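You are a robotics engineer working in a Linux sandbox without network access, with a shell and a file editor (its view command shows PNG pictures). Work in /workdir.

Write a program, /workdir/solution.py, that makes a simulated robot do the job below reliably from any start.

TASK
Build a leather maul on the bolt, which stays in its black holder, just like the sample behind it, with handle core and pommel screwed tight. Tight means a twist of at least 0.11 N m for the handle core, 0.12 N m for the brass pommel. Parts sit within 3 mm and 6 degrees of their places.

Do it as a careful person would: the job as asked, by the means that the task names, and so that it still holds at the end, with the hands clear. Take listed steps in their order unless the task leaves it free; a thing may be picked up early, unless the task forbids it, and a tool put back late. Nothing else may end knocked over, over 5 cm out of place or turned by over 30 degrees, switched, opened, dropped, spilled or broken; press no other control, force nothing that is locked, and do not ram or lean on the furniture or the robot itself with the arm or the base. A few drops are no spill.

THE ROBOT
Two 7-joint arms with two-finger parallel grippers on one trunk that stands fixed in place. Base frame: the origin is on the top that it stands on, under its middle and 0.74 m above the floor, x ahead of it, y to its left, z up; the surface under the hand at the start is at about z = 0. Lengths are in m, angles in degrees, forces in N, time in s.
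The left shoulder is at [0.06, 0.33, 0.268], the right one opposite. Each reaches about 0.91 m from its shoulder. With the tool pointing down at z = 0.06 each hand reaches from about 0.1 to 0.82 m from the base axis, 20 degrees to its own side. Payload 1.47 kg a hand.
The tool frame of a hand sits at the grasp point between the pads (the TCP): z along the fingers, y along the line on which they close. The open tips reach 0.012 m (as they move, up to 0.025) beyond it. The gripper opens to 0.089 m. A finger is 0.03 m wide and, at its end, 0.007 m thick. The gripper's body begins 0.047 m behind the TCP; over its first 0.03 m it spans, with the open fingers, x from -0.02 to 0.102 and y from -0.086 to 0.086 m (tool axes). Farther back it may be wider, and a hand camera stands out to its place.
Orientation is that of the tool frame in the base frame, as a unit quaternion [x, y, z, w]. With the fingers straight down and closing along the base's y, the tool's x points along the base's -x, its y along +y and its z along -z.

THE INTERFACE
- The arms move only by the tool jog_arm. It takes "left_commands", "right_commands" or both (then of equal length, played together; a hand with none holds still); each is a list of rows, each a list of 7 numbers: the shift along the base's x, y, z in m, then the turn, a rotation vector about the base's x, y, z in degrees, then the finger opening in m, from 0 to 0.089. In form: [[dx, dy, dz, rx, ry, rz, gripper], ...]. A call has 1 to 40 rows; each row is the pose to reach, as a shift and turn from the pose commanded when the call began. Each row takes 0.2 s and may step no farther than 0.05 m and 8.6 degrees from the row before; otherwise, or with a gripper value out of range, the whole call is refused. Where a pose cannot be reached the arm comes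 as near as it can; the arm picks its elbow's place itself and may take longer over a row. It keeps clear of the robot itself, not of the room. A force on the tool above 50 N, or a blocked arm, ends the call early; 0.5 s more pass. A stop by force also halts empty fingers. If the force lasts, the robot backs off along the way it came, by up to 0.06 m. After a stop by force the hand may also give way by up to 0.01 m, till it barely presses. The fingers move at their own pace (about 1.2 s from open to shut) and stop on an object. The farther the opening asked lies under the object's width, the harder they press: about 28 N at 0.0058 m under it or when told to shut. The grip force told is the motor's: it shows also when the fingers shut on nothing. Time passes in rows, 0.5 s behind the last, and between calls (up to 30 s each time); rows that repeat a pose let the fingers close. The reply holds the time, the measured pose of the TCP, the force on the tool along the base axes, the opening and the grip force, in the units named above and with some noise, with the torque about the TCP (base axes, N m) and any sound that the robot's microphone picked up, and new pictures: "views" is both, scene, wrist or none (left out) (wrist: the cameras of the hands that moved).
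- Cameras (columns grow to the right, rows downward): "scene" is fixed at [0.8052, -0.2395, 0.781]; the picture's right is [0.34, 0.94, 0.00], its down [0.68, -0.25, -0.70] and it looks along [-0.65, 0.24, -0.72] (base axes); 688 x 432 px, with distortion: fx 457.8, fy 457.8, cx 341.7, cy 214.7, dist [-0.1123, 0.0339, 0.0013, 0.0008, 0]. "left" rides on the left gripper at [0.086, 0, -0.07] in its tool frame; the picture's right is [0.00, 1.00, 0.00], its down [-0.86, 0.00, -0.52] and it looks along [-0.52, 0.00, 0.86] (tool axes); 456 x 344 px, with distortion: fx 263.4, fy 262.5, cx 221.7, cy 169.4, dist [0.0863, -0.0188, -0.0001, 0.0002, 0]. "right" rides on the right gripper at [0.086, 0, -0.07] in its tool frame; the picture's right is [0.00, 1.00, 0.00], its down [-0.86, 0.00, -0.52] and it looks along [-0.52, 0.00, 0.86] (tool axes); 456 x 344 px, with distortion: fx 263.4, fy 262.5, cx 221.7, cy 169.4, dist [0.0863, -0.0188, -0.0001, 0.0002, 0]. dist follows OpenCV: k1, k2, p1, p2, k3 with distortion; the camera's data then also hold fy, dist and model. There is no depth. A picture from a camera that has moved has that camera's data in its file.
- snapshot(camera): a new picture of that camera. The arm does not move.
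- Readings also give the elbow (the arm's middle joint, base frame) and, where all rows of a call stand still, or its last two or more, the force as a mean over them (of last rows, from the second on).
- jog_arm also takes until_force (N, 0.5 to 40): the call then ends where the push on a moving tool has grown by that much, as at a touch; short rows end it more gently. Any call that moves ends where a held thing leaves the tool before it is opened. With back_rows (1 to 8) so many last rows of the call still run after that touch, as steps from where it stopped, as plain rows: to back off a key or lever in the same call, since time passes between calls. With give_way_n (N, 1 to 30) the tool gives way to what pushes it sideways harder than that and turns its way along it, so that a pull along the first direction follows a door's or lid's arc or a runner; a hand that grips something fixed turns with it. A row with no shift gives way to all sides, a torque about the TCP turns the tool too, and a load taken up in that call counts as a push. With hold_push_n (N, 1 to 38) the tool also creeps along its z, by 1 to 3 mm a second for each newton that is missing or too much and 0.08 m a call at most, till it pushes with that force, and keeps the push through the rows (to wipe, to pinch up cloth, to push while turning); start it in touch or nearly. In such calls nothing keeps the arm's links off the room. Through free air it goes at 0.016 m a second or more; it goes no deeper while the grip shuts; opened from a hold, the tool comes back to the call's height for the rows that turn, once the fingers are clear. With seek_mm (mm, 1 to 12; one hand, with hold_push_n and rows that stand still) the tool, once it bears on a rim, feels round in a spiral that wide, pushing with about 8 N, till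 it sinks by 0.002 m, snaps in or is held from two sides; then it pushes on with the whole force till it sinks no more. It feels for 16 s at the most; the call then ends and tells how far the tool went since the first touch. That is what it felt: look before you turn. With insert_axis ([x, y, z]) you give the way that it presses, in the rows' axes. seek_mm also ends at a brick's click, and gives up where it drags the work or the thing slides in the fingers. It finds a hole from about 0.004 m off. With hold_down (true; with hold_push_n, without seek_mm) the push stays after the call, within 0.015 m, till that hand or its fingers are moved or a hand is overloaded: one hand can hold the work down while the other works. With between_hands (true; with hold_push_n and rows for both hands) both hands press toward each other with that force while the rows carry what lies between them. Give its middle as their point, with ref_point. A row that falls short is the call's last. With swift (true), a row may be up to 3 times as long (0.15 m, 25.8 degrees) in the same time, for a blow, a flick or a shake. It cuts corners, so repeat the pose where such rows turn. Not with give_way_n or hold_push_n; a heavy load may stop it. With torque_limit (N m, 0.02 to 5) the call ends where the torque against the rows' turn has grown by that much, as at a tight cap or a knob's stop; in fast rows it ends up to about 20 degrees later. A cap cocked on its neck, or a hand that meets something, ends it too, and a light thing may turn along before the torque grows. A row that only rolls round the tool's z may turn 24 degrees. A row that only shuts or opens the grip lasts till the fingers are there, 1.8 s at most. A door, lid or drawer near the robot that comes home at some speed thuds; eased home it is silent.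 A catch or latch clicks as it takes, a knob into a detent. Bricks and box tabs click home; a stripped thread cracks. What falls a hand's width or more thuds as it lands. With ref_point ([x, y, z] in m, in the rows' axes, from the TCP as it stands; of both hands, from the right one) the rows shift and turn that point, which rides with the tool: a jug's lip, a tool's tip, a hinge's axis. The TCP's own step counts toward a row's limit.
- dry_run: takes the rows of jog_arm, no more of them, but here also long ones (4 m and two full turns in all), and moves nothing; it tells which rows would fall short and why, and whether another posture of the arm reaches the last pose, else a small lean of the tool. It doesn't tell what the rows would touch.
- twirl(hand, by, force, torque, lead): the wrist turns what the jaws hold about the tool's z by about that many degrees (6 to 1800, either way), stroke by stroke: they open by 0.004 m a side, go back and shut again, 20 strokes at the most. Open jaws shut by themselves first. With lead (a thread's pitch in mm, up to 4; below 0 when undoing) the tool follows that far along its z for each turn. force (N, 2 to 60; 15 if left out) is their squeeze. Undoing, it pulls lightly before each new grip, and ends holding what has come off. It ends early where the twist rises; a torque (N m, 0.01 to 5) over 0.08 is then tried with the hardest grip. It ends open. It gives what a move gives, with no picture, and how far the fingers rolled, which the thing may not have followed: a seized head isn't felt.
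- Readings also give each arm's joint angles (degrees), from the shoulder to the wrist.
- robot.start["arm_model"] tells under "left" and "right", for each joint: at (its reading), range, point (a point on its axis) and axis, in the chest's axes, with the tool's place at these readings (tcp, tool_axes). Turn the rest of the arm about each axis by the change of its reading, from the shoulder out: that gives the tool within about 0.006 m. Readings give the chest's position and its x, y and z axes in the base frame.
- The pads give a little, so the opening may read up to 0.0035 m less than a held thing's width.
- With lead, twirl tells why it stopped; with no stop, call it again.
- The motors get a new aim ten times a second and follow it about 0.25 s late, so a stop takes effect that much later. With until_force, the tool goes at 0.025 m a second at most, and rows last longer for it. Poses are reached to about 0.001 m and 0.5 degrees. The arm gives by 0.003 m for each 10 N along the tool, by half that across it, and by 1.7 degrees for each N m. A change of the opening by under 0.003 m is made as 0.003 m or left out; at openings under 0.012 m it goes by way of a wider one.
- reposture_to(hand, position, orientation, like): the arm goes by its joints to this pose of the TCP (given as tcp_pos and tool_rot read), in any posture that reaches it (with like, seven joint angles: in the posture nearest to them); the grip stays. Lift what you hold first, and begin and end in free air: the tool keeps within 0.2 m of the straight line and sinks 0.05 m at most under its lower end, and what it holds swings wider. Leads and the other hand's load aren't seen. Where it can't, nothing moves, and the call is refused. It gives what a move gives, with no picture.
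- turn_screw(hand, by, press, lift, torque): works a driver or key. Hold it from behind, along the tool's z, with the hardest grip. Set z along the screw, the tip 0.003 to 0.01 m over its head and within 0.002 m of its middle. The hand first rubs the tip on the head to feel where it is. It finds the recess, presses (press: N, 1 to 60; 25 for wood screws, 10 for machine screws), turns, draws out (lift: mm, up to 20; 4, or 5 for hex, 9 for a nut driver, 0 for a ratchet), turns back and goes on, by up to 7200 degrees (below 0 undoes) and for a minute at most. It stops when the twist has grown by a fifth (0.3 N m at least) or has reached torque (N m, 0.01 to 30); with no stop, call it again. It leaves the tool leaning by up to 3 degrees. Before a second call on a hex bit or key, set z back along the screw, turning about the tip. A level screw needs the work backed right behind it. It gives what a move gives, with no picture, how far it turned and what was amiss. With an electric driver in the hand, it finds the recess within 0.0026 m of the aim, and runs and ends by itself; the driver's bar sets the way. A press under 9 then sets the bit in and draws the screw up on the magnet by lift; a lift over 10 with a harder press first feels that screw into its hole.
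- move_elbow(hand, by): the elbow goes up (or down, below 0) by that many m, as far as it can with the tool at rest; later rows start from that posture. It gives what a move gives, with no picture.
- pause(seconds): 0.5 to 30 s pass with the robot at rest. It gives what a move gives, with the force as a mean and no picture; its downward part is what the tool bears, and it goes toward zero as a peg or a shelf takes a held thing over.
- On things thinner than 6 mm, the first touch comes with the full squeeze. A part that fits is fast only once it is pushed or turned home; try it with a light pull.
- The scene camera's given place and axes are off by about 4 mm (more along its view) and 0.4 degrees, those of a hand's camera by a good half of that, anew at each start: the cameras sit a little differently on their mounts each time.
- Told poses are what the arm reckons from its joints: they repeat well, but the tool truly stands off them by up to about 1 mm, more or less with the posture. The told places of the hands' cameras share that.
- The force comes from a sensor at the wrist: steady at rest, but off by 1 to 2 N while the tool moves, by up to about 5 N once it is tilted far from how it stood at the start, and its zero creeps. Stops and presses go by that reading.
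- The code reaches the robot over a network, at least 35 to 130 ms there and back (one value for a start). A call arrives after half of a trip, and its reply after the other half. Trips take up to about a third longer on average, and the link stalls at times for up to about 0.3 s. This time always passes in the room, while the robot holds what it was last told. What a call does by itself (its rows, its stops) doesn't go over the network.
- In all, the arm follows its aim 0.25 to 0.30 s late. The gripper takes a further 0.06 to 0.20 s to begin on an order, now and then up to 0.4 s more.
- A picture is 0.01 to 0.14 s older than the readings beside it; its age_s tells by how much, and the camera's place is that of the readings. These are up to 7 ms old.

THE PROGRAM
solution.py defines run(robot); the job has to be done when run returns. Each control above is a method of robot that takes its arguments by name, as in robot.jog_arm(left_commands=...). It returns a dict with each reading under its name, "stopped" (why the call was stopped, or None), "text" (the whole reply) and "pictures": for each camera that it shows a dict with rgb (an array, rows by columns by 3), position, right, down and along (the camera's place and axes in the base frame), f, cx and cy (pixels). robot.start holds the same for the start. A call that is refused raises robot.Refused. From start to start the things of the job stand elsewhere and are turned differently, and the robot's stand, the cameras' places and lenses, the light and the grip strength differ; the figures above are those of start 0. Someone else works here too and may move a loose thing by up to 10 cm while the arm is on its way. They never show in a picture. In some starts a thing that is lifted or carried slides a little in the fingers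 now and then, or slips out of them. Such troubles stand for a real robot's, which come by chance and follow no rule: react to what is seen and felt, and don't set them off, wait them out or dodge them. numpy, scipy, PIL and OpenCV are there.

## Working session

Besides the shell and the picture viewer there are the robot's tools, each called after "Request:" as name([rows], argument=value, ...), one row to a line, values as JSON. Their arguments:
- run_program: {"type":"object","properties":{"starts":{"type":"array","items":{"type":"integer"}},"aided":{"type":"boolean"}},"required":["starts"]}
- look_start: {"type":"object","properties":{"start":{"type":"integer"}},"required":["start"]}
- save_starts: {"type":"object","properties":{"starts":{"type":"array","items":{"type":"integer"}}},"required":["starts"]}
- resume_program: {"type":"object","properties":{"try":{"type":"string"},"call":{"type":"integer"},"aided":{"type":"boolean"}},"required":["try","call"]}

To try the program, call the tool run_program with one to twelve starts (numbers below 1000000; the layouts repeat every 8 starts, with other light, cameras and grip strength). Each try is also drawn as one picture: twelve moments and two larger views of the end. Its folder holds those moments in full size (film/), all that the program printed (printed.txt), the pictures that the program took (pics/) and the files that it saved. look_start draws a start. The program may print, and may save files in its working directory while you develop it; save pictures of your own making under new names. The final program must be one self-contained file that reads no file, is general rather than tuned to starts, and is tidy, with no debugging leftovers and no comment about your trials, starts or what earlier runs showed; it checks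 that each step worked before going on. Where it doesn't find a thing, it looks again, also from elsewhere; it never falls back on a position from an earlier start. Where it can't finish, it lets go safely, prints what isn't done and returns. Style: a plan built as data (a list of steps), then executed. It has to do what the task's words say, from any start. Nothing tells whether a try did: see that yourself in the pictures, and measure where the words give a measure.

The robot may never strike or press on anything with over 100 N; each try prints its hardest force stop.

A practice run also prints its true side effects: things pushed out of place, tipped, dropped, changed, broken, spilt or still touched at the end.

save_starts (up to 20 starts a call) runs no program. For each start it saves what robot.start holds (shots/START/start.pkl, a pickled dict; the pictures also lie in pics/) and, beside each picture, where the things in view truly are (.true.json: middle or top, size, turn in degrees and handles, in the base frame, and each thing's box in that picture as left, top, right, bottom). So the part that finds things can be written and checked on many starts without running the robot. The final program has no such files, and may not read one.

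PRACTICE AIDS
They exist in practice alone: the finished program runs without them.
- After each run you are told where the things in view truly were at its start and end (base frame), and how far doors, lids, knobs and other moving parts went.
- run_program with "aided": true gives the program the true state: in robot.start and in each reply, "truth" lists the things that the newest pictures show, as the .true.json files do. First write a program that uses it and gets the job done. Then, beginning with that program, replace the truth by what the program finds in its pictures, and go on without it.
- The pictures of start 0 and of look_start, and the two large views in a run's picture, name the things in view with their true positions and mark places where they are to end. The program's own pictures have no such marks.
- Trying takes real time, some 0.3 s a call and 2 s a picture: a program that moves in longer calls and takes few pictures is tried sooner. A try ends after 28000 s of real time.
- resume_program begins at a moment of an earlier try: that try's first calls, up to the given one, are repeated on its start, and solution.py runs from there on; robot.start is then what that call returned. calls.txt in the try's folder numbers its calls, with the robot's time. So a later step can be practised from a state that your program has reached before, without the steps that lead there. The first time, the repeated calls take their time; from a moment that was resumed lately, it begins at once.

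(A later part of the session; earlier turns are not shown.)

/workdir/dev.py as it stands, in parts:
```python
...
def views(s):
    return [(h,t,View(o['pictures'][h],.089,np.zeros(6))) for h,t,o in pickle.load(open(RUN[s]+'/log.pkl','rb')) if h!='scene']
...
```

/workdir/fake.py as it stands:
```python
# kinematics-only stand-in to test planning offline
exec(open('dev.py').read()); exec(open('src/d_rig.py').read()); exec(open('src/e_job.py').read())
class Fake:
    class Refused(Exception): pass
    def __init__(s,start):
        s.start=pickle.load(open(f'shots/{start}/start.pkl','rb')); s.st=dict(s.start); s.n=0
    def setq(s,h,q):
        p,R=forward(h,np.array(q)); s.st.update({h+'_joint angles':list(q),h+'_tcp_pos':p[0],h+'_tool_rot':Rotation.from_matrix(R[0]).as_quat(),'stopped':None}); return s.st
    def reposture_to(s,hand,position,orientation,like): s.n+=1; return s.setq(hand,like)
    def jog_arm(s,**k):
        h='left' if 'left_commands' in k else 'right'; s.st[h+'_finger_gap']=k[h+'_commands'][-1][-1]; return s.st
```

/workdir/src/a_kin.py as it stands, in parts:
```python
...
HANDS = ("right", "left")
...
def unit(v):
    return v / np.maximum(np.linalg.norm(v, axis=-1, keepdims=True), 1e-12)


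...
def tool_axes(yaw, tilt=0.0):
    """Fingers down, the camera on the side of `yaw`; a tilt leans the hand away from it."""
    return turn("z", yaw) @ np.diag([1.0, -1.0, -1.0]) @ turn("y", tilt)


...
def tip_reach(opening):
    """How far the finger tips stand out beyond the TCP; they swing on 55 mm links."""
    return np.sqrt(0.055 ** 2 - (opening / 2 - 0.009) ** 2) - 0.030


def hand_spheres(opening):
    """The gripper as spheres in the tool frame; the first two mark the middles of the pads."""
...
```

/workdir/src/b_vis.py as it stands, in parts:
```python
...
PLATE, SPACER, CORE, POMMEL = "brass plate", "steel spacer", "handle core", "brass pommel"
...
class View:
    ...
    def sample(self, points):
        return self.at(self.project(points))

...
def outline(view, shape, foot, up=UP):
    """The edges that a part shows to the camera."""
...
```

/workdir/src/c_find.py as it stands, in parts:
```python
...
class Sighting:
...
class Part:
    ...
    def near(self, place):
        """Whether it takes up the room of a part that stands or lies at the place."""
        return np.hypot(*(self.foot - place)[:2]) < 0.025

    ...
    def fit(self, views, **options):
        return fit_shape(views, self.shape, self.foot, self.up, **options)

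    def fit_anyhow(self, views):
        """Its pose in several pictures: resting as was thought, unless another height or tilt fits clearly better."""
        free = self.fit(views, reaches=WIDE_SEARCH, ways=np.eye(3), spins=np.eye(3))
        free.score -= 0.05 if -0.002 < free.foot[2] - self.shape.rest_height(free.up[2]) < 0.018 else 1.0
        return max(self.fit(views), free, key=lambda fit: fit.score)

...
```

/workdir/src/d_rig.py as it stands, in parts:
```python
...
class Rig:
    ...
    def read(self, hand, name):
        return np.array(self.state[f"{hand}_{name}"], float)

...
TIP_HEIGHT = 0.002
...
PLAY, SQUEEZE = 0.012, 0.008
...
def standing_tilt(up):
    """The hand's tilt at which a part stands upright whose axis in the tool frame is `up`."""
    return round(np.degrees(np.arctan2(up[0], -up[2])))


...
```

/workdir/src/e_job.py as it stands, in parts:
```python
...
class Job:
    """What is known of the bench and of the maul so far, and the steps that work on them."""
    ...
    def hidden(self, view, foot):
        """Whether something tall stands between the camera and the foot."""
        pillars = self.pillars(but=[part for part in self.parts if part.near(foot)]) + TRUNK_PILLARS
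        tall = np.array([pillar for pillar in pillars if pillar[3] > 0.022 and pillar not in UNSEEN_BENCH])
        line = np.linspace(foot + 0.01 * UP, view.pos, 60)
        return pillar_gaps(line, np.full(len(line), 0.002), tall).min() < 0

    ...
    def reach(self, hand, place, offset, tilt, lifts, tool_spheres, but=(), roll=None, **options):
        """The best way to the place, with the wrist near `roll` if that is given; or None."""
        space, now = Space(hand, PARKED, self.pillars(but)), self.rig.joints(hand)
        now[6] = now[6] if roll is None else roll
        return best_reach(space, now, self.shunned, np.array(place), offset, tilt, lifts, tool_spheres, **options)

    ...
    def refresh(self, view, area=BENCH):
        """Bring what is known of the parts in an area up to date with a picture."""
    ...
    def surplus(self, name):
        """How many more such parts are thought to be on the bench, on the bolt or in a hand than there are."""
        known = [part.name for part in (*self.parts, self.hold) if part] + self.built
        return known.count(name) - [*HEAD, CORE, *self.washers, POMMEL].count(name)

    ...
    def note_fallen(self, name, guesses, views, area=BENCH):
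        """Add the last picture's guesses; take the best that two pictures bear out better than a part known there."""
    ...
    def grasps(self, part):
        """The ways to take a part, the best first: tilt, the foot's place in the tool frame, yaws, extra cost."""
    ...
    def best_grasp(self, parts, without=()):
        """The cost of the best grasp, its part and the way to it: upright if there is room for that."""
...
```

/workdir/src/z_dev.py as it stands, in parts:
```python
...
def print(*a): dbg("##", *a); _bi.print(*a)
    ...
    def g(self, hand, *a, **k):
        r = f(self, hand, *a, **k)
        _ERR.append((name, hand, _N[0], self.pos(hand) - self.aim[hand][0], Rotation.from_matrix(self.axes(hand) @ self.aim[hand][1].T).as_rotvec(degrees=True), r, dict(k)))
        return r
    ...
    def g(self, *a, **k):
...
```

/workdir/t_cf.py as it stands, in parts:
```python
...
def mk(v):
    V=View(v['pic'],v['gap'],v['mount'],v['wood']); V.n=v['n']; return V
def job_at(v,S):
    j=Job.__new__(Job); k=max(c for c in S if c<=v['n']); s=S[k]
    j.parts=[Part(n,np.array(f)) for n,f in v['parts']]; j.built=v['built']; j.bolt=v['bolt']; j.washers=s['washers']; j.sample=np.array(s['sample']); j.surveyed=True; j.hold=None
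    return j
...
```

```bash
cd /workdir && cat dev.py | head -20; cat > t_top.py <<'EOF'
import sys,time
exec(open('fake.py').read())
np.set_printoptions(precision=2,suppress=True,linewidth=200)
def load(run,start,call):
    S=pickle.load(open(f'runs/{run}_start{start}/states.pkl','rb')); k=min(k for k in S if k>=call); S=S[k]; A=np.array
    j=Job(Fake(start%8))
    j.parts=[Part(n,A(f),A(u),[Sighting(None,n,A(f),w)]) for (n,f,w),u in zip(S['parts'],S['ups'])]
    j.built,j.washers,j.bolt,j.sample,j.surveyed=S['built'],S['washers'],{h:A(b) for h,b in S['bolt'].items()},A(S['sample']),True
    return j
if __name__=='__main__':
  for start,call,foot,up in [(7,246,(276.8,-93.2,18.7),(.71,.69,-.1)),(8,300,(168.6,45.8,18.7),(-.03,-.99,-.1)),(3,241,(260,244.8,18.7),(.01,-.99,-.1))]:
    j=load('042',start,call)
    core=Part(CORE,np.array(foot)/1000,unit(np.array(up))); j.parts.append(core)
    print(start,'bolt',j.bolt['left']*1000,j.built,[(p.name[:9],(p.foot[:2]*1000).round().tolist()) for p in j.parts if np.linalg.norm(p.foot-core.foot-0.06*core.up)<0.13])
    print([(g[0],g[2]) for g in j.grasps(core)])
    t=time.time(); print(j.best_grasp([core])[0],time.time()-t)
    print('without all',j.best_grasp([core],[p for p in j.parts if p is not core])[0])
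    heading=np.degrees(np.arctan2(core.up[1],core.up[0]))
    for tilt in (-40,-30,-20,-10,0,10,20,30,40,50,60):
      for yaw in (heading,heading+180):
        row=[]
        for d in (0.025,0.045,0.07,0.095):
          axes=tool_axes(yaw,float(tilt)); pinch=core.foot+core.up*d
          pinch[2]=max(pinch[2],TIP_HEIGHT+np.abs(axes[2])@[0.015,0,0.008])
          off=np.array([0,0,tip_reach(0.014)-0.008])+(core.foot-pinch)@axes
          r=[j.reach(h,core.foot,off,tilt,(0.04,0.135),hand_spheres(0.014+PLAY),(core,),yaws=[yaw]) for h in HANDS]
          row.append('/'.join('%2.0f'%(x.clearance*1000) if x else ' -' for x in r))
        print(tilt,round(yaw-heading),'standing',standing_tilt(core.up@tool_axes(yaw,float(tilt))),row)
EOF
python3 t_top.py
```

```text
import pickle,glob,json,time,sys
for f in ('a_kin','b_vis','c_find'): exec(open(f'src/{f}.py').read())
np.set_printoptions(precision=3,suppress=True,linewidth=170)
RUN={s:(f'runs/006_start{s}' if s!=5 else 'runs/005_start5') for s in range(8)}
def views(s):
    return [(h,t,View(o['pictures'][h],.089,np.zeros(6))) for h,t,o in pickle.load(open(RUN[s]+'/log.pkl','rb')) if h!='scene']
def truth(s):
    T={}
    for k in (s%8,s%8+8):
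      for c in ('scene','left','right'):
        for t in json.load(open(f'shots/{k}/pics/000_{c}.true.json'))['things']: T[tuple(t['centre'][:2])]=t
    return T
def show(v,sc=2): return cv2.resize(v.rgb.astype(np.uint8)[:,:,::-1],None,fx=sc,fy=sc,interpolation=cv2.INTER_CUBIC)
def dots(im,v,P,sc=2,col=(0,0,255)):
    for p in (v.project(np.atleast_2d(P))+.5)*sc-.5: cv2.circle(im,(int(p[0]*8),int(p[1]*8)),4,col,-1,cv2.LINE_AA,3)
7 bolt [274.83   0.22 118.8 ] ['brass plate'] [('brown was', [359.0, -121.0]), ('42 mm raw', [260.0, -128.0]), ('46 mm raw', [429.0, -9.0]), ('handle co', [277.0, -93.0])]
[(-30, [np.float64(44.181544538311385)]), (-40, [np.float64(44.181544538311385)]), (60, [np.float64(224.18154453831139)])]
inf 0.07516717910766602
without all inf
-40 0 standing 56 [' -/ -', ' -/ -', ' -/ -', ' 8/ 8']
-40 180 standing -136 [' -/ 4', ' -/ -', ' -/ -', ' -/ -']
-30 0 standing 66 [' -/ -', ' -/ -', ' -/ -', ' 7/ 7']
-30 180 standing -126 [' -/ 3', ' -/ -', ' -/ -', ' -/ -']
-20 0 standing 76 [' -/ -', ' -/ -', ' -/ -', ' 3/ 3']
-20 180 standing -116 [' -/ 3', ' -/ -', ' -/ -', ' -/ -']
-10 0 standing 86 [' -/ -', ' -/ -', ' -/ -', ' -/ -']
-10 180 standing -106 [' 2/ 2', ' -/ -', ' -/ -', ' -/ -']
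0 0 standing 96 [' -/ -', ' -/ -', ' -/ -', ' -/ -']
0 180 standing -96 [' -/ -', ' -/ -', ' -/ -', ' -/ -']
10 0 standing 106 [' 2/ 2', ' -/ -', ' -/ -', ' -/ -']
10 180 standing -86 [' -/ -', ' -/ -', ' -/ -', ' -/ -']
20 0 standing 116 [' 3/ 3', ' -/ -', ' -/ -', ' -/ -']
20 180 standing -76 [' -/ -', ' -/ -', ' -/ -', ' 3/ 3']
30 0 standing 126 [' -/ 3', ' -/ -', ' -/ -', ' -/ -']
30 180 standing -66 [' -/ -', ' -/ -', ' -/ -', ' 7/ 7']
40 0 standing 136 [' -/ 4', ' -/ -', ' -/ -', ' -/ -']
40 180 standing -56 [' -/ -', ' -/ -', ' -/ -', ' 8/ 8']
50 0 standing 146 [' -/ -', ' -/ -', ' -/ -', ' -/ 2']
50 180 standing -46 [' -/ -', ' -/ -', ' -/ -', ' 9/ 9']
60 0 standing 156 [' -/ -', ' -/ -', ' -/ -', ' -/ -']
60 180 standing -36 [' -/ -', ' -/ -', ' -/ -', ' -/ 9']
8 bolt [224.83   0.22 118.59] ['brass plate', '58 mm rawhide disc'] [('tan washe', [137.0, 2.0]), ('54 mm raw', [139.0, -97.0]), ('handle co', [169.0, 46.0])]
[(-30, [np.float64(-91.73570458892839)]), (-40, [np.float64(-91.73570458892839)]), (60, [np.float64(88.26429541107161)])]
inf 0.050879478454589844
without all inf
-40 0 standing 56 [' -/ -', ' -/ -', ' -/ -', ' -/ 3']
-40 180 standing -136 [' -/ -', ' -/ -', ' -/ -', ' -/ -']
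-30 0 standing 66 [' -/ -', ' -/ -', ' -/ -', ' -/ 1']
-30 180 standing -126 [' -/ -', ' -/ -', ' -/ -', ' -/ -']
-20 0 standing 76 [' -/ -', ' -/ -', ' -/ -', ' -/ -']
-20 180 standing -116 [' -/ -', ' -/ -', ' -/ -', ' -/ -']
-10 0 standing 86 [' -/ -', ' -/ -', ' -/ -', ' -/ -']
-10 180 standing -106 [' -/ -', ' -/ -', ' -/ -', ' -/ -']
0 0 standing 96 [' -/ -', ' -/ -', ' -/ -', ' -/ -']
0 180 standing -96 [' -/ -', ' -/ -', ' -/ -', ' -/ -']
10 0 standing 106 [' -/ -', ' -/ -', ' -/ -', ' -/ -']
10 180 standing -86 [' -/ -', ' -/ -', ' -/ -', ' -/ -']
20 0 standing 116 [' -/ -', ' -/ -', ' -/ -', ' -/ -']
20 180 standing -76 [' -/ -', ' -/ -', ' -/ -', ' -/ -']
30 0 standing 126 [' -/ -', ' -/ -', ' -/ -', ' -/ -']
30 180 standing -66 [' -/ -', ' -/ -', ' -/ -', ' -/ 1']
40 0 standing 136 [' -/ -', ' -/ -', ' -/ -', ' -/ -']
40 180 standing -56 [' -/ -', ' -/ -', ' -/ -', ' -/ 3']
50 0 standing 146 [' -/ -', ' -/ -', ' -/ -', ' -/ -']
50 180 standing -46 [' -/ -', ' -/ -', ' -/ -', ' -/ -']
60 0 standing 156 [' -/ -', ' -/ -', ' -/ -', ' -/ -']
60 180 standing -36 [' -/ -', ' -/ -', ' -/ -', ' -/ -']
3 bolt [225.63   0.67 117.51] [] [('black was', [280.0, 180.0]), ('red washe', [220.0, 94.0]), ('brass pla', [335.0, 96.0]), ('brown was', [162.0, 202.0]), ('red washe', [294.0, 286.0]), ('handle co', [260.0, 245.0])]
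[(-30, [np.float64(-89.42127443439225)]), (-40, [np.float64(-89.42127443439225)]), (60, [np.float64(90.57872556560775)])]
inf 0.061324357986450195
without all 47.08464048536849
-40 0 standing 56 [' 7/ 8', ' -/ -', ' -/ -', ' -/ -']
-40 180 standing -136 [' -/ -', ' -/ -', ' -/ -', ' -/ -']
-30 0 standing 66 [' 9/ 9', ' -/ -', ' -/ -', ' 5/ 5']
-30 180 standing -126 [' -/ -', ' -/ -', ' -/ -', ' 2/ -']
-20 0 standing 76 ['10/10', ' -/ -', ' -/ -', ' 2/ 2']
-20 180 standing -116 ['10/ -', ' -/ -', ' -/ -', ' -/ -']
-10 0 standing 86 ['10/10', ' -/ -', ' -/ -', ' -/ -']
-10 180 standing -106 [' 9/ -', ' -/ -', ' -/ -', ' -/ -']
0 0 standing 96 [' 9/ -', ' -/ -', ' -/ -', ' -/ -']
0 180 standing -96 [' 9/ -', ' -/ -', ' -/ -', ' -/ -']
10 0 standing 106 [' 9/ -', ' -/ -', ' -/ -', ' -/ -']
10 180 standing -86 ['10/10', ' -/ -', ' -/ -', ' -/ -']
20 0 standing 116 ['10/ -', ' -/ -', ' -/ -', ' -/ -']
20 180 standing -76 ['10/10', ' -/ -', ' -/ -', ' 2/ 2']
30 0 standing 126 [' -/ -', ' -/ -', ' -/ -', ' 2/ -']
30 180 standing -66 [' 9/ 9', ' -/ -', ' -/ -', ' 5/ 5']
40 0 standing 136 [' -/ -', ' -/ -', ' -/ -', ' -/ -']
40 180 standing -56 [' 7/ 8', ' -/ -', ' -/ -', ' 7/ 7']
50 0 standing 146 [' -/ -', ' -/ -', ' -/ -', ' -/ -']
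50 180 standing -46 [' 7/ 7', ' -/ -', ' -/ -', ' -/ -']
60 0 standing 156 [' -/ -', ' -/ -', ' -/ -', ' -/ -']
60 180 standing -36 [' -/ -', ' -/ -', ' -/ -', ' -/ -']
```

```bash
cd /workdir && cat t_cf.py; sed -n 193,232p runs/042_start3/dbg.txt | cut -c1-170; sed -n 120,322p src/b_vis.py
```

```text
import sys,subprocess,pickle,time
subprocess.run('cat src/[a-e]_*.py > tmp/sol.py',shell=True); sys.path.insert(0,'tmp')
from sol import *
import sol
np.set_printoptions(precision=1,suppress=True,linewidth=200)
def mk(v):
    V=View(v['pic'],v['gap'],v['mount'],v['wood']); V.n=v['n']; return V
def job_at(v,S):
    j=Job.__new__(Job); k=max(c for c in S if c<=v['n']); s=S[k]
    j.parts=[Part(n,np.array(f)) for n,f in v['parts']]; j.built=v['built']; j.bolt=v['bolt']; j.washers=s['washers']; j.sample=np.array(s['sample']); j.surveyed=True; j.hold=None
    return j
if __name__=='__main__':
  for run in sys.argv[1:]:
    vs=pickle.load(open(f'runs/{run}/views.pkl','rb')); S=pickle.load(open(f'runs/{run}/states.pkl','rb')); out=[]
    for a,b in zip(vs,vs[1:]):
        if b['by'] in('close_on','take') and a['by'] in ('take','look_past_hold') and b['n']-a['n']<=3:
            A,B=mk(a),mk(b); j=job_at(b,S)
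            tip=B.tcp+B.tool_axes[:,2]*(B.tcp[2]-0.005)/-B.tool_axes[2,2]
            part=min(j.parts,key=lambda p:np.linalg.norm(p.foot[:2]-tip[:2]))
            z=part.foot[2]; part.foot=part.foot*[1,1,0]
            fit=part.fit([B],reaches=WIDE_SEARCH); t=time.time()
            two=part.fit([A,B]).score
            o=j.note_fallen(part.name,[],[A,B],area_round(part.foot,0.02))
            out.append('%s %.2f/%.2f'%(part.name[:7].strip(),fit.score,two)+('z%d'%(z*1000) if z else '')+(' **%d %s %s %.2f**'%(b['n'],o.foot*1000,(o.up*100).round(),o.fit([A,B]).score) if o else ''))
    print(run,'; '.join(out),'t=%.1f'%(time.time()-t),flush=True)
148 480.1 jog_a l [339.6  97.1  57.7] [134  10 -92 150  18  32 132] F [ 0.1 -0.2 -0.1] T [40  0  0] g 61.9/0 {n: 2, d: [0.0, 0.0, 20.0, 0.0, -0.0, 0.0, 62.0]} 
149 481.5 repos l [393.3 119.1 172.4] [ 148   22 -119  137   23   56  119] F [ 0.   0.1 -0.1] T [-30   0   0] g 61.9/0 {dq: 6} 
## DROP 50 mm rawhide disc on black washer (top) at [340.  98.] from 4 call 149
===== search 50 mm rawhide disc after call 149 real 966
150 483.5 repos l [368.1 108.5 215.4] [ 147   36 -120  134   32   69   62] F [0.1 0.2 0.1] T [-30   0   0] g 61.9/0 {dq: 3} 
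151 485.3 repos l [330.   89.6 259.6] [ 151   45 -126  131   35   81   10] F [0.2 0.3 0.2] T [-30  30  10] g 61.9/0 {dq: 2} 
152 snap left
  odd [('middling rawhide disc', 338.0, 98.0, 17.0, 'tilt', 0)]
  note black washer [369.9 166.5   0. ] [  0.   0. 100.] replacing []
153 505.1 repos l [404.4  92.2 239.3] [ 131   32 -107  120   28   76   12] F [-0.3  0.2  0.3] T [-30 -70   0] g 61.9/0 {dq: 0} 
154 506.3 repos l [479.9  90.3 259.7] [110  18 -88 109  18  71  16] F [-0.2  0.4 -0.3] T [-50 -50  10] g 61.9/0 {dq: 1} 
155 snap left
  note 50 mm rawhide disc [239.   38.   24.7] [ -2.  99. -14.] replacing []
  found [('50 mm rawhide disc', [239.0, 38.0, 25.0], [-0.02, 0.99, -0.14])]
  grasp 50 mm rawhide disc [239.  38.] right tilt -40 clear 4 [ 92  39 -24 101   0  80 -23]
156 529.4 jog_a r [ 468.  -566.3  391.8] [  83    0 -113   90    0   90    0] F [ 0.2  1.  -0.2] T [-160   50   10] g 62.4/0 {n: 2, d: [0.0, 0.0, 0.0, 0.0, 0.0, 0.0, 62.0
157 530.8 repos l [466.1 567.4 391.5] [  81    0 -112   90    1   90   -1] F [0.3 0.  0.1] T [10 50 10] g 61.9/0 {dq: 14} 
158 532.3 repos r [ 521.7 -288.7  387.1] [ 86  10 -83  89  -2  93  -8] F [0.1 1.  0. ] T [-160   20   30] g 62.4/0 {dq: 2} 
159 533.6 repos r [431.1 -44.6 298.6] [ 89  22 -54  87  -2  97 -16] F [ 0.5  1.3 -0.3] T [-170  110  -10] g 62.4/0 {dq: 3} 
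160 535.7 repos r [238.9  82.6 171.3] [ 97  35 -32  86   1 100 -27] F [ 0.5  1.3 -0.3] T [-180   70  -40] g 62.4/0 {dq: 1} 
161 snap right
162 537.8 repos r [238.   82.9  76.2] [ 89  40 -20  91  -1  89 -22] F [ 0.5  1.2 -0.1] T [-150   80  -40] g 62.4/0 {dq: 2} 
163 snap right
164 540.3 jog_a r [238.1  82.8  76.1] [ 89  40 -20  91  -1  89 -22] F [ 0.3  1.2 -0.2] T [-150   60  -20] g 62.4/0 {n: 1, d: [0.0, 0.0, 0.0, 0.0, -0.0, -0.0, 62.0]} 
165 541.3 repos r [237.8  83.2 170.8] [ 94  34 -27  86  -1 100 -25] F [ 0.4  1.2 -0.1] T [-150   70  -30] g 62.4/0 {dq: 3} 
## the 50 mm rawhide disc is no longer where it was; trying again
===== search 50 mm rawhide disc after call 165 real 1084
166 543.9 repos r [363.5 135.4 261.1] [64 16 -9 91  3 73 59] F [0.  1.1 0. ] T [-170   20   10] g 62.4/0 {dq: 1} 
167 545.4 repos r [190.   90.2 260.1] [ 72  -7   0 119   0  68  73] F [ 0.4  1.  -0.2] T [-160   80   10] g 62.4/0 {dq: 0} 
168 snap right
169 565.2 repos r [262.9 133.9 337.3] [68  6 -2 92  0 82 62] F [ 0.3  1.  -0.1] T [-150   60   10] g 62.4/0 {dq: 6} 
170 566.3 repos r [330.9  89.8 259.9] [ 63   5  -6 106   0  70  57] F [ 0.4  1.  -0.2] T [-160   70   10] g 62.4/0 {dq: 5} 
171 snap right
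172 588.6 repos r [282.8  -1.6 280.8] [ 61 -16  -5 125  -1  71  58] F [0.2 0.9 0.1] T [-140   40   10] g 62.4/0 {dq: 0} 
173 589.8 repos r [232.9 -87.  265.9] [ 59 -36  -4 142  -2  73  58] F [0.4 1.1 0.2] T [-160   70   20] g 62.4/0 {dq: 2} 
174 590.7 repos r [189.8 -90.2 260. ] [ 59 -42   2 147   1  75  60] F [ 0.3  1.2 -0.3] T [-180   60   20] g 62.4/0 {dq: 2} 
175 snap right
  note 50 mm rawhide disc [ 40.6 110.1  23.6] [ 79.   2. -61.] replacing []
  found [('50 mm rawhide disc', [41.0, 110.0, 24.0], [0.79, 0.02, -0.61])]
##   FAILED the 50 mm rawhide disc is out of reach

    def remount(self, mount):
        self.pos = self.told_pos + self.told_axes @ mount[:3]
        self.axes = self.told_axes @ Rotation.from_rotvec(mount[3:]).as_matrix()

    def mask_fingers(self, opening):
        tip, pad = tip_reach(opening), opening / 2
        for side in (-1, 1):
            corners = np.array([(x, side * y, z) for x in (-0.017, 0.017) for y, z in (
                (pad - 0.002, tip + 0.002), (pad + 0.010, tip + 0.002),
                (pad - 0.002, -0.045), (pad + 0.030, -0.045))])
            self.free[self.covered_by(self.tcp + corners @ self.tool_axes.T)] = 0

    def covered_by(self, points, margin=0):
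        """The pixels that a body with these corners covers, and so many more all round."""
        hull = cv2.convexHull(np.round(self.project(points)).astype(np.int32))
        mask = cv2.fillConvexPoly(np.zeros(self.free.shape, np.uint8), hull, 1)
        return cv2.dilate(mask, np.ones((2 * margin + 1,) * 2)) > 0

    def project(self, points):
        local = (points - self.pos) @ self.axes
        depth = np.maximum(local[..., 2], 1e-4)
        x, y = np.clip(local[..., 0] / depth, -1.6, 1.6), np.clip(local[..., 1] / depth, -1.6, 1.6)
        k1, k2, p1, p2, k3 = self.dist
        rr = x * x + y * y
        gain = 1 + rr * (k1 + rr * (k2 + rr * k3))
        bent = np.stack([x * gain + 2 * p1 * x * y + p2 * (rr + 2 * x * x),
                         y * gain + 2 * p2 * x * y + p1 * (rr + 2 * y * y)], axis=-1)
        return bent * self.focal + self.centre

    def at(self, pixels):
        """Colours at the pixels, and whether they are in sight."""
        grid = pixels.reshape(-1, pixels.shape[-2], 2).astype(np.float32)
        colours = cv2.remap(self.rgb, grid, None, cv2.INTER_CUBIC, borderMode=cv2.BORDER_REPLICATE)
        seen = cv2.remap(self.free, grid, None, cv2.INTER_NEAREST) > 0.5
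        return colours.reshape(pixels.shape[:-1] + (3,)), seen.reshape(pixels.shape[:-1])

    def sample(self, points):
        return self.at(self.project(points))

    def colour(self, points):
        """The median colour over the points, or None if most are hidden."""
        colours, seen = self.sample(points)
        return np.maximum(np.median(colours[seen], axis=0), 1.0) if seen.mean() > 0.25 else None


CAMERA_PLACE = np.array([0.08565, 0.0, -0.0698])
CAMERA_AXES = np.array([[0.0, -0.8555, -0.5178], [1.0, 0.0, 0.0], [0.0, -0.5178, 0.8555]])
BENCH = ((-0.10, 0.56), (-0.42, 0.43))
GRID = 0.001
WIDE_SEARCH = (6, 4, 2, 1.5)   # pixels
LEVEL, ASLANT = 0.99, 0.6   # how far the axis of a part rises at least if it lies flat, and if it only leans


def bench_grid(height, step=GRID, area=BENCH):
    x, y = np.meshgrid(np.arange(*area[0], step), np.arange(*area[1], step), indexing="ij")
    return np.stack([x, y, np.full_like(x, height)], axis=-1)


def area_round(place, span):
    return [(max(middle - span, low), min(middle + span, high)) for middle, (low, high) in zip(place, BENCH)]


def round_about(count):
    angles = (np.arange(count) + 0.5) * 2 * np.pi / count
    return np.column_stack([np.cos(angles), np.sin(angles), np.zeros(count)])


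def circles(foot, radii, height, count=32):
    return foot + height * UP + np.multiply.outer(radii, round_about(count))


def around(up, count):
    """Directions all round an axis."""
    aside = unit(np.cross(UP, up)) if abs(up[2]) < 0.999 else unit(np.cross(up, [1.0, 0.0, 0.0]))
    return round_about(count)[:, :2] @ [np.cross(aside, up), aside]


def rim_edge(middle, up, radius, outward):
    """An edge is its points, the way outward at each of them, and the way along it."""
    return np.array([middle + outward * radius, outward, np.cross(outward, up)])


def side_edges(view, foot, up, radii, heights):
    aside = unit(np.cross(foot - view.pos, up))
    outward = np.repeat([aside, -aside], len(heights), axis=0)
    points = foot + np.tile(heights, 2)[:, None] * up + np.resize(radii, len(outward))[:, None] * outward
    return np.array([points, outward, np.broadcast_to(up, outward.shape)])


def outline(view, shape, foot, up=UP):
    """The edges that a part shows to the camera."""
    (foot_r, _), (top_r, height) = shape.profile[0], shape.profile[-1]
    rim, sight = around(up, 48), unit(foot + up * height / 2 - view.pos)
    aside, from_below = unit(np.cross(sight, up)), sight @ up
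    hole = shape.bore or BOLT_RADIUS
    edges = [rim_edge(foot, up, hole, rim[::2])] if from_below > 0.3 else []
    if len(shape.profile) > 2:
        skin = np.vstack([foot + around(up, 96) * r + up * z for r, z in shape.profile])
        outward, rays = round_about(48)[:, :2] @ [aside, np.cross(aside, sight)], skin - view.pos
        edges.append([skin[np.argmax(rays / (rays @ sight)[:, None] @ outward.T, axis=0)], outward,
                      np.cross(outward, sight)])
        return np.hstack(edges + [rim_edge(foot, up, foot_r, rim[(rim @ sight < 0) & (from_below > 0.3)])])
    wall = unit(rim * height + up * (foot_r - top_r))
    near = dot(wall, unit(view.pos - foot - rim * foot_r)) > 0.15
    top = near | (from_below < -0.1)
    if shape.rod:
        rod_r, rod_top = shape.rod
        top &= (np.abs(rim @ aside) * top_r > rod_r + 0.002) | (rim @ sight < 0)
        edges.append(side_edges(view, foot, up, rod_r, np.linspace(height + 0.02, rod_top - 0.008, 16)))
    elif from_below < -0.3:
        edges.append(rim_edge(foot + up * height, up, hole, rim[::2]))
    if abs(from_below) < 0.4:
        share = np.linspace(0.2, 0.8, 4)
        edges.append(side_edges(view, foot, up, foot_r + share * (top_r - foot_r), share * height))
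    return np.hstack(edges + [rim_edge(foot, up, foot_r, rim[near | (from_below > 0.1)]),
                              rim_edge(foot + up * height, up, top_r, rim[top])])


def edge_offsets(view, edges, reach):
    """How far (pixels) the picture's edges lie from the given ones, along which normals, how clear."""
    points, outward, along = edges
    pixels = view.project(points)
    along = unit(view.project(points + 1e-4 * along) - pixels)
    normals = along[:, ::-1] * [1, -1]
    normals *= np.sign(dot(normals, view.project(points + 1e-4 * outward) - pixels) + 1e-12)[:, None]
    steps = np.arange(-reach - 1, reach + 1.01, 0.25)
    lines = pixels[:, None] + steps[:, None] * normals[:, None]
    colours, seen = view.at(lines + np.multiply.outer([-0.7, 0, 0.7], along)[:, :, None])
    colours = np.sqrt(np.maximum(colours.mean(axis=0), 0) + 10)
    slope = np.linalg.norm(colours[:, 6:] - colours[:, :-6], axis=2)
    steps = steps[3:-3]
    best = np.argmax((slope * np.exp(-0.5 * (steps / (1.2 * reach)) ** 2))[:, 1:-1], axis=1) + 1
    before, peak, after = (slope[np.arange(len(best)), best + i] for i in (-1, 0, 1))
    curve = np.minimum(before - 2 * peak + after, -1e-6)
    offsets = steps[best] + 0.25 * np.clip(0.5 * (before - after) / curve, -1.5, 1.5)
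    return offsets, normals, peak ** 2 / (peak ** 2 + 0.6 ** 2), seen.all(axis=(0, 2))


@dataclass
class Fit:
    foot: np.ndarray
    up: np.ndarray
    score: float
    seen: float


def fit_outline(views, edges_of, foot, reaches=(3, 2, 1.5, 1.5), ways=np.eye(3)[:2], up=UP, spins=np.eye(3)[:0]):
    """Shift edges_of(view, foot, up) along `ways` and turn them about `spins` till they lie on the pictures' edges."""
    foot, lever = np.array(foot, float), 0.02
    for reach in reaches:
        rows, offsets, weights, in_sight = [], [], [], []
        for view in views:
            points, outward, _ = edges = edges_of(view, foot, up)
            offset, normals, clear, seen = edge_offsets(view, edges, reach)
            pixels = view.project(points)
            motions = (*ways, *(np.cross(spin, points - foot) / lever for spin in spins), outward)
            rows.append(np.column_stack([dot(view.project(points + 1e-4 * motion) - pixels, normals) * 10
                                         for motion in motions]))
            offsets.append(offset)
            weights.append(clear * seen)
            in_sight.append(seen)
        rows, offsets, weights, in_sight = map(np.concatenate, (rows, offsets, weights, in_sight))
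        damping = np.diag([0.02] * (len(motions) - 1) + [0.5])
        step = np.zeros(len(motions))
        for spread in (reach, reach / 2, 0.5, 0.4):
            weighted = rows.T * (weights / (1 + ((offsets - rows @ step) / spread) ** 2))
            step = np.linalg.solve(weighted @ rows + damping, weighted @ offsets)
        foot = foot + step[:len(ways)] @ ways / 1000
        up = Rotation.from_rotvec(step[len(ways):-1] @ spins / 1000 / lever).apply(up)
    misfit = offsets - rows[:, :-1] @ step[:-1]
    score = np.sum(weights * np.exp(-0.5 * (misfit / 0.7) ** 2)) / max(in_sight.sum(), 1)
    return Fit(foot, up, score, in_sight.mean())


def fit_shape(views, shape, foot, up=UP, **options):
    """The place of a part, and where it points if it leans or lies on its side."""
    if abs(up[2]) < LEVEL:
        options.setdefault("spins", np.eye(3) if abs(up[2]) > ASLANT else np.eye(3)[2:])
    return fit_outline(views, lambda view, *pose: outline(view, shape, *pose), foot, up=up, **options)


def round_things(view, area=BENCH):
    """Places (x, y) on the bench where the picture shows something round, and its radius."""
    grid = bench_grid(0.010, area=area)
    top_view, seen = view.sample(grid)
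    seen &= np.linalg.norm(grid - view.pos, axis=2) < 2.4 * view.pos[2]
    top_view = cv2.GaussianBlur(np.sqrt(np.maximum(top_view, 0) + 10), None, 1.0)
    dx, dy = np.gradient(top_view, axis=(0, 1))
    power = np.sum(dx * dx + dy * dy, axis=2) + 0.15 ** 2
    even = (np.sum(dx * dx - dy * dy, axis=2) / power * seen).astype(np.float32)
    odd = (np.sum(2 * dx * dy, axis=2) / power * seen).astype(np.float32)
    radii = np.array([16, 19, 21, 23, 25, 27])
    x, y = np.mgrid[-31:32, -31:32]
    responses = []
    for radius in radii:
        band = np.exp(-0.5 * (np.hypot(x, y) - radius) ** 2)
        kernel = band / band.sum() * np.exp(2j * np.arctan2(y, x))
        responses.append(cv2.filter2D(even, -1, kernel.real) + cv2.filter2D(odd, -1, kernel.imag))
    best = np.max(responses, axis=0)
    peaks = (best == maximum_filter(best, 21)) & (best > 0.45) & seen
    return zip(grid[peaks][:, :2], radii[np.argmax(responses, axis=0)[peaks]] * GRID)
```

```bash
cd /workdir && cat > t_nf.py <<'EOF'
from t_cf import *
run,name=sys.argv[1],sys.argv[2]; ns=list(map(int,sys.argv[3:]))
vs=pickle.load(open(f'runs/{run}/views.pkl','rb')); S=pickle.load(open(f'runs/{run}/states.pkl','rb'))
vs=[v for v in vs if v['n'] in ns]; views=[]; guesses=[]
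for v in vs:
    j=job_at(v,S); V=mk(v); views.append(V); j.refresh(V)
    print(v['n'],[(p.name,(p.foot*1000).round().tolist(),round(p.weight,2)) for p in j.parts if p.sightings or j.surplus(p.name)>0])
    o=j.note_fallen(name,guesses,views)
    for g in guesses:
        showing=[w for w in views if not j.hidden(w,g.foot) and w.sample(outline(w,g.shape,g.foot,g.up)[0])[1].mean()>0.8]
        if len(showing)>1:
            f=g.fit_anyhow(showing)
            if f.score>0.4: print('   ',f.foot*1000,(f.up*100).round(),'%.2f'%f.score,len(showing),[(p.name,round(p.fit(showing).score,2)) for p in j.parts if p.near(f.foot)])
    print('  ->',o and (o.foot*1000,o.up))
cv2.imwrite('tmp/nf.png',np.hstack([V.rgb.astype(np.uint8)[:,:,::-1] for V in views[:3]]))
EOF
python3 t_nf.py 042_start3 "50 mm rawhide disc" 152 155; python3 t_nf.py 042_start3 "50 mm rawhide disc" 168 171 175
```

```text
152 [('black washer', [370.0, 166.0, 0.0], np.float64(0.65)), ('46 mm rawhide disc', [354.0, -142.0, 0.0], np.float64(0.68)), ('42 mm rawhide disc', [216.0, -131.0, 0.0], np.float64(0.71)), ('tan washer', [372.0, 17.0, 0.0], np.float64(0.78)), ('tan washer', [107.0, 132.0, 0.0], np.float64(0.75)), ('54 mm rawhide disc', [95.0, -8.0, 0.0], np.float64(0.63)), ('red washer', [220.0, 95.0, 0.0], np.float64(0.7)), ('brass plate', [334.0, 99.0, 0.0], np.float64(0.61)), ('red washer', [294.0, 286.0, 0.0], np.float64(0.76)), ('brass plate', [216.0, -314.0, 0.0], 0), ('brown washer', [182.0, 303.0, 0.0], np.float64(0.42))]
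  -> None
155 [('black washer', [370.0, 167.0, 0.0], np.float64(0.67)), ('46 mm rawhide disc', [353.0, -141.0, 0.0], np.float64(0.7)), ('tan washer', [72.0, 193.0, 0.0], np.float64(0.77)), ('tan washer', [372.0, 17.0, 0.0], np.float64(0.8)), ('tan washer', [105.0, 132.0, 0.0], np.float64(0.72)), ('54 mm rawhide disc', [94.0, -7.0, 0.0], np.float64(0.59)), ('red washer', [219.0, 95.0, 0.0], np.float64(0.49)), ('50 mm rawhide disc', [330.0, 99.0, 0.0], np.float64(0.68)), ('red washer', [299.0, 283.0, 0.0], np.float64(0.41)), ('steel spacer', [417.0, -187.0, 0.0], np.float64(0.77)), ('brown washer', [418.0, 76.0, 0.0], np.float64(0.6))]
    [337.9  98.3  11.5] [  4.   1. 100.] 0.73 2 [('50 mm rawhide disc', np.float64(0.76))]
    [337.9  98.3  11.5] [  4.   0. 100.] 0.72 2 [('50 mm rawhide disc', np.float64(0.76))]
    [338.4  98.4  12.5] [  3.  -0. 100.] 0.76 2 [('50 mm rawhide disc', np.float64(0.76))]
    [337.9  98.3  11.5] [  4.   1. 100.] 0.72 2 [('50 mm rawhide disc', np.float64(0.76))]
    [337.9  98.3  11.5] [  4.   1. 100.] 0.73 2 [('50 mm rawhide disc', np.float64(0.76))]
    [337.9  98.3  11.4] [  4.   1. 100.] 0.72 2 [('50 mm rawhide disc', np.float64(0.76))]
    [337.9  98.3  11.5] [  4.   1. 100.] 0.72 2 [('50 mm rawhide disc', np.float64(0.76))]
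    [338.4  98.9  12.5] [  3.  -5. 100.] 0.73 2 [('50 mm rawhide disc', np.float64(0.76))]
    [337.9  98.3  11.5] [  4.   1. 100.] 0.72 2 [('50 mm rawhide disc', np.float64(0.76))]
    [338.4  98.3  12.5] [  3.   1. 100.] 0.76 2 [('50 mm rawhide disc', np.float64(0.76))]
    [338.3  98.3  12.5] [  4.   1. 100.] 0.76 2 [('50 mm rawhide disc', np.float64(0.76))]
    [338.4  98.3  12.5] [  3.   1. 100.] 0.76 2 [('50 mm rawhide disc', np.float64(0.76))]
    [337.9  98.3  11.5] [  4.   1. 100.] 0.73 2 [('50 mm rawhide disc', np.float64(0.76))]
    [337.9  98.3  11.5] [  4.   1. 100.] 0.73 2 [('50 mm rawhide disc', np.float64(0.76))]
    [337.9  98.3  11.5] [  4.   1. 100.] 0.73 2 [('50 mm rawhide disc', np.float64(0.76))]
    [337.9  98.3  11.5] [  4.   1. 100.] 0.73 2 [('50 mm rawhide disc', np.float64(0.76))]
    [337.9  98.3  11.5] [  4.   0. 100.] 0.73 2 [('50 mm rawhide disc', np.float64(0.76))]
    [337.9  98.3  11.5] [  4.   1. 100.] 0.72 2 [('50 mm rawhide disc', np.float64(0.76))]
    [337.9  98.3  11.5] [  4.   1. 100.] 0.72 2 [('50 mm rawhide disc', np.float64(0.76))]
    [337.9  98.3  11.5] [  4.   1. 100.] 0.73 2 [('50 mm rawhide disc', np.float64(0.76))]
    [337.3  98.4   9. ] [  0.   0. 100.] 0.74 2 [('50 mm rawhide disc', np.float64(0.76))]
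    [337.9  98.3  11.5] [  4.   1. 100.] 0.73 2 [('50 mm rawhide disc', np.float64(0.76))]
    [337.9  98.3  11.5] [  4.   1. 100.] 0.73 2 [('50 mm rawhide disc', np.float64(0.76))]
    [337.9  98.3  11.5] [  4.   1. 100.] 0.73 2 [('50 mm rawhide disc', np.float64(0.76))]
  -> (array([338.4,  98.3,  12.5]), array([0., 0., 1.]))
168 [('tan washer', [76.0, 192.0, 0.0], np.float64(0.91)), ('42 mm rawhide disc', [216.0, -130.0, 0.0], np.float64(0.82)), ('tan washer', [109.0, 131.0, 0.0], np.float64(0.86)), ('54 mm rawhide disc', [97.0, -8.0, 0.0], np.float64(0.8)), ('red washer', [221.0, 94.0, 0.0], np.float64(0.69)), ('brown washer', [162.0, 202.0, 0.0], np.float64(0.79)), ('brown washer', [179.0, 307.0, 0.0], np.float64(0.8)), ('handle core', [59.0, -139.0, 0.0], np.float64(0.82)), ('brass pommel', [77.0, 251.0, 0.0], np.float64(0.73))]
  -> None
171 [('black washer', [370.0, 166.0, 0.0], np.float64(0.72)), ('46 mm rawhide disc', [353.0, -142.0, 0.0], np.float64(0.83)), ('42 mm rawhide disc', [216.0, -130.0, 0.0], np.float64(0.86)), ('tan washer', [372.0, 16.0, 0.0], np.float64(0.79)), ('tan washer', [109.0, 131.0, 0.0], np.float64(0.87)), ('54 mm rawhide disc', [97.0, -8.0, 0.0], np.float64(0.85)), ('red washer', [221.0, 94.0, 0.0], np.float64(0.82)), ('brass plate', [334.0, 98.0, 0.0], np.float64(0.78)), ('red washer', [294.0, 285.0, 0.0], np.float64(0.86)), ('brass plate', [216.0, -314.0, 0.0], 0), ('brown washer', [179.0, 307.0, 0.0], np.float64(0.84)), ('brown washer', [363.0, 294.0, 0.0], np.float64(0.45))]
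    [13.5 83.7 24.7] [ 12.  98. -14.] 0.45 2 []
    [22.2 82.7 24.7] [ 12.  98. -14.] 0.45 2 []
    [239.5  38.2  24.7] [ -1.  99. -14.] 0.53 2 []
    [214.1  38.3  24.7] [ -1.  99. -14.] 0.43 2 []
    [239.8  38.2  24.7] [ -1.  99. -14.] 0.52 2 []
    [227.5  38.3  24.7] [ -0.  99. -14.] 0.51 2 []
  -> None
175 [('tan washer', [76.0, 192.0, 0.0], np.float64(0.85)), ('42 mm rawhide disc', [216.0, -130.0, 0.0], np.float64(0.86)), ('tan washer', [109.0, 131.0, 0.0], np.float64(0.85)), ('54 mm rawhide disc', [97.0, -7.0, 0.0], np.float64(0.85)), ('red washer', [220.0, 95.0, 0.0], np.float64(0.84)), ('brass plate', [215.0, -315.0, 0.0], np.float64(0.79)), ('handle core', [58.0, -139.0, 0.0], np.float64(0.82))]
    [103.   -4.6  12.5] [  8.   3. 100.] 0.49 2 [('54 mm rawhide disc', np.float64(0.83))]
    [104.6  -3.6  14. ] [  0.   0. 100.] 0.42 2 [('54 mm rawhide disc', np.float64(0.83))]
    [96.9 -7.5 14.2] [  -2.   -0. -100.] 0.78 2 [('54 mm rawhide disc', np.float64(0.83))]
    [13.5 83.7 24.7] [ 12.  98. -14.] 0.45 2 []
    [214.1  38.3  24.7] [ -1.  99. -14.] 0.43 2 []
    [103.  -10.3  12.5] [  6.  -3. 100.] 0.49 2 [('54 mm rawhide disc', np.float64(0.83))]
    [102.9 -10.2  12.5] [  6.  -4. 100.] 0.50 2 [('54 mm rawhide disc', np.float64(0.83))]
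  -> None
```

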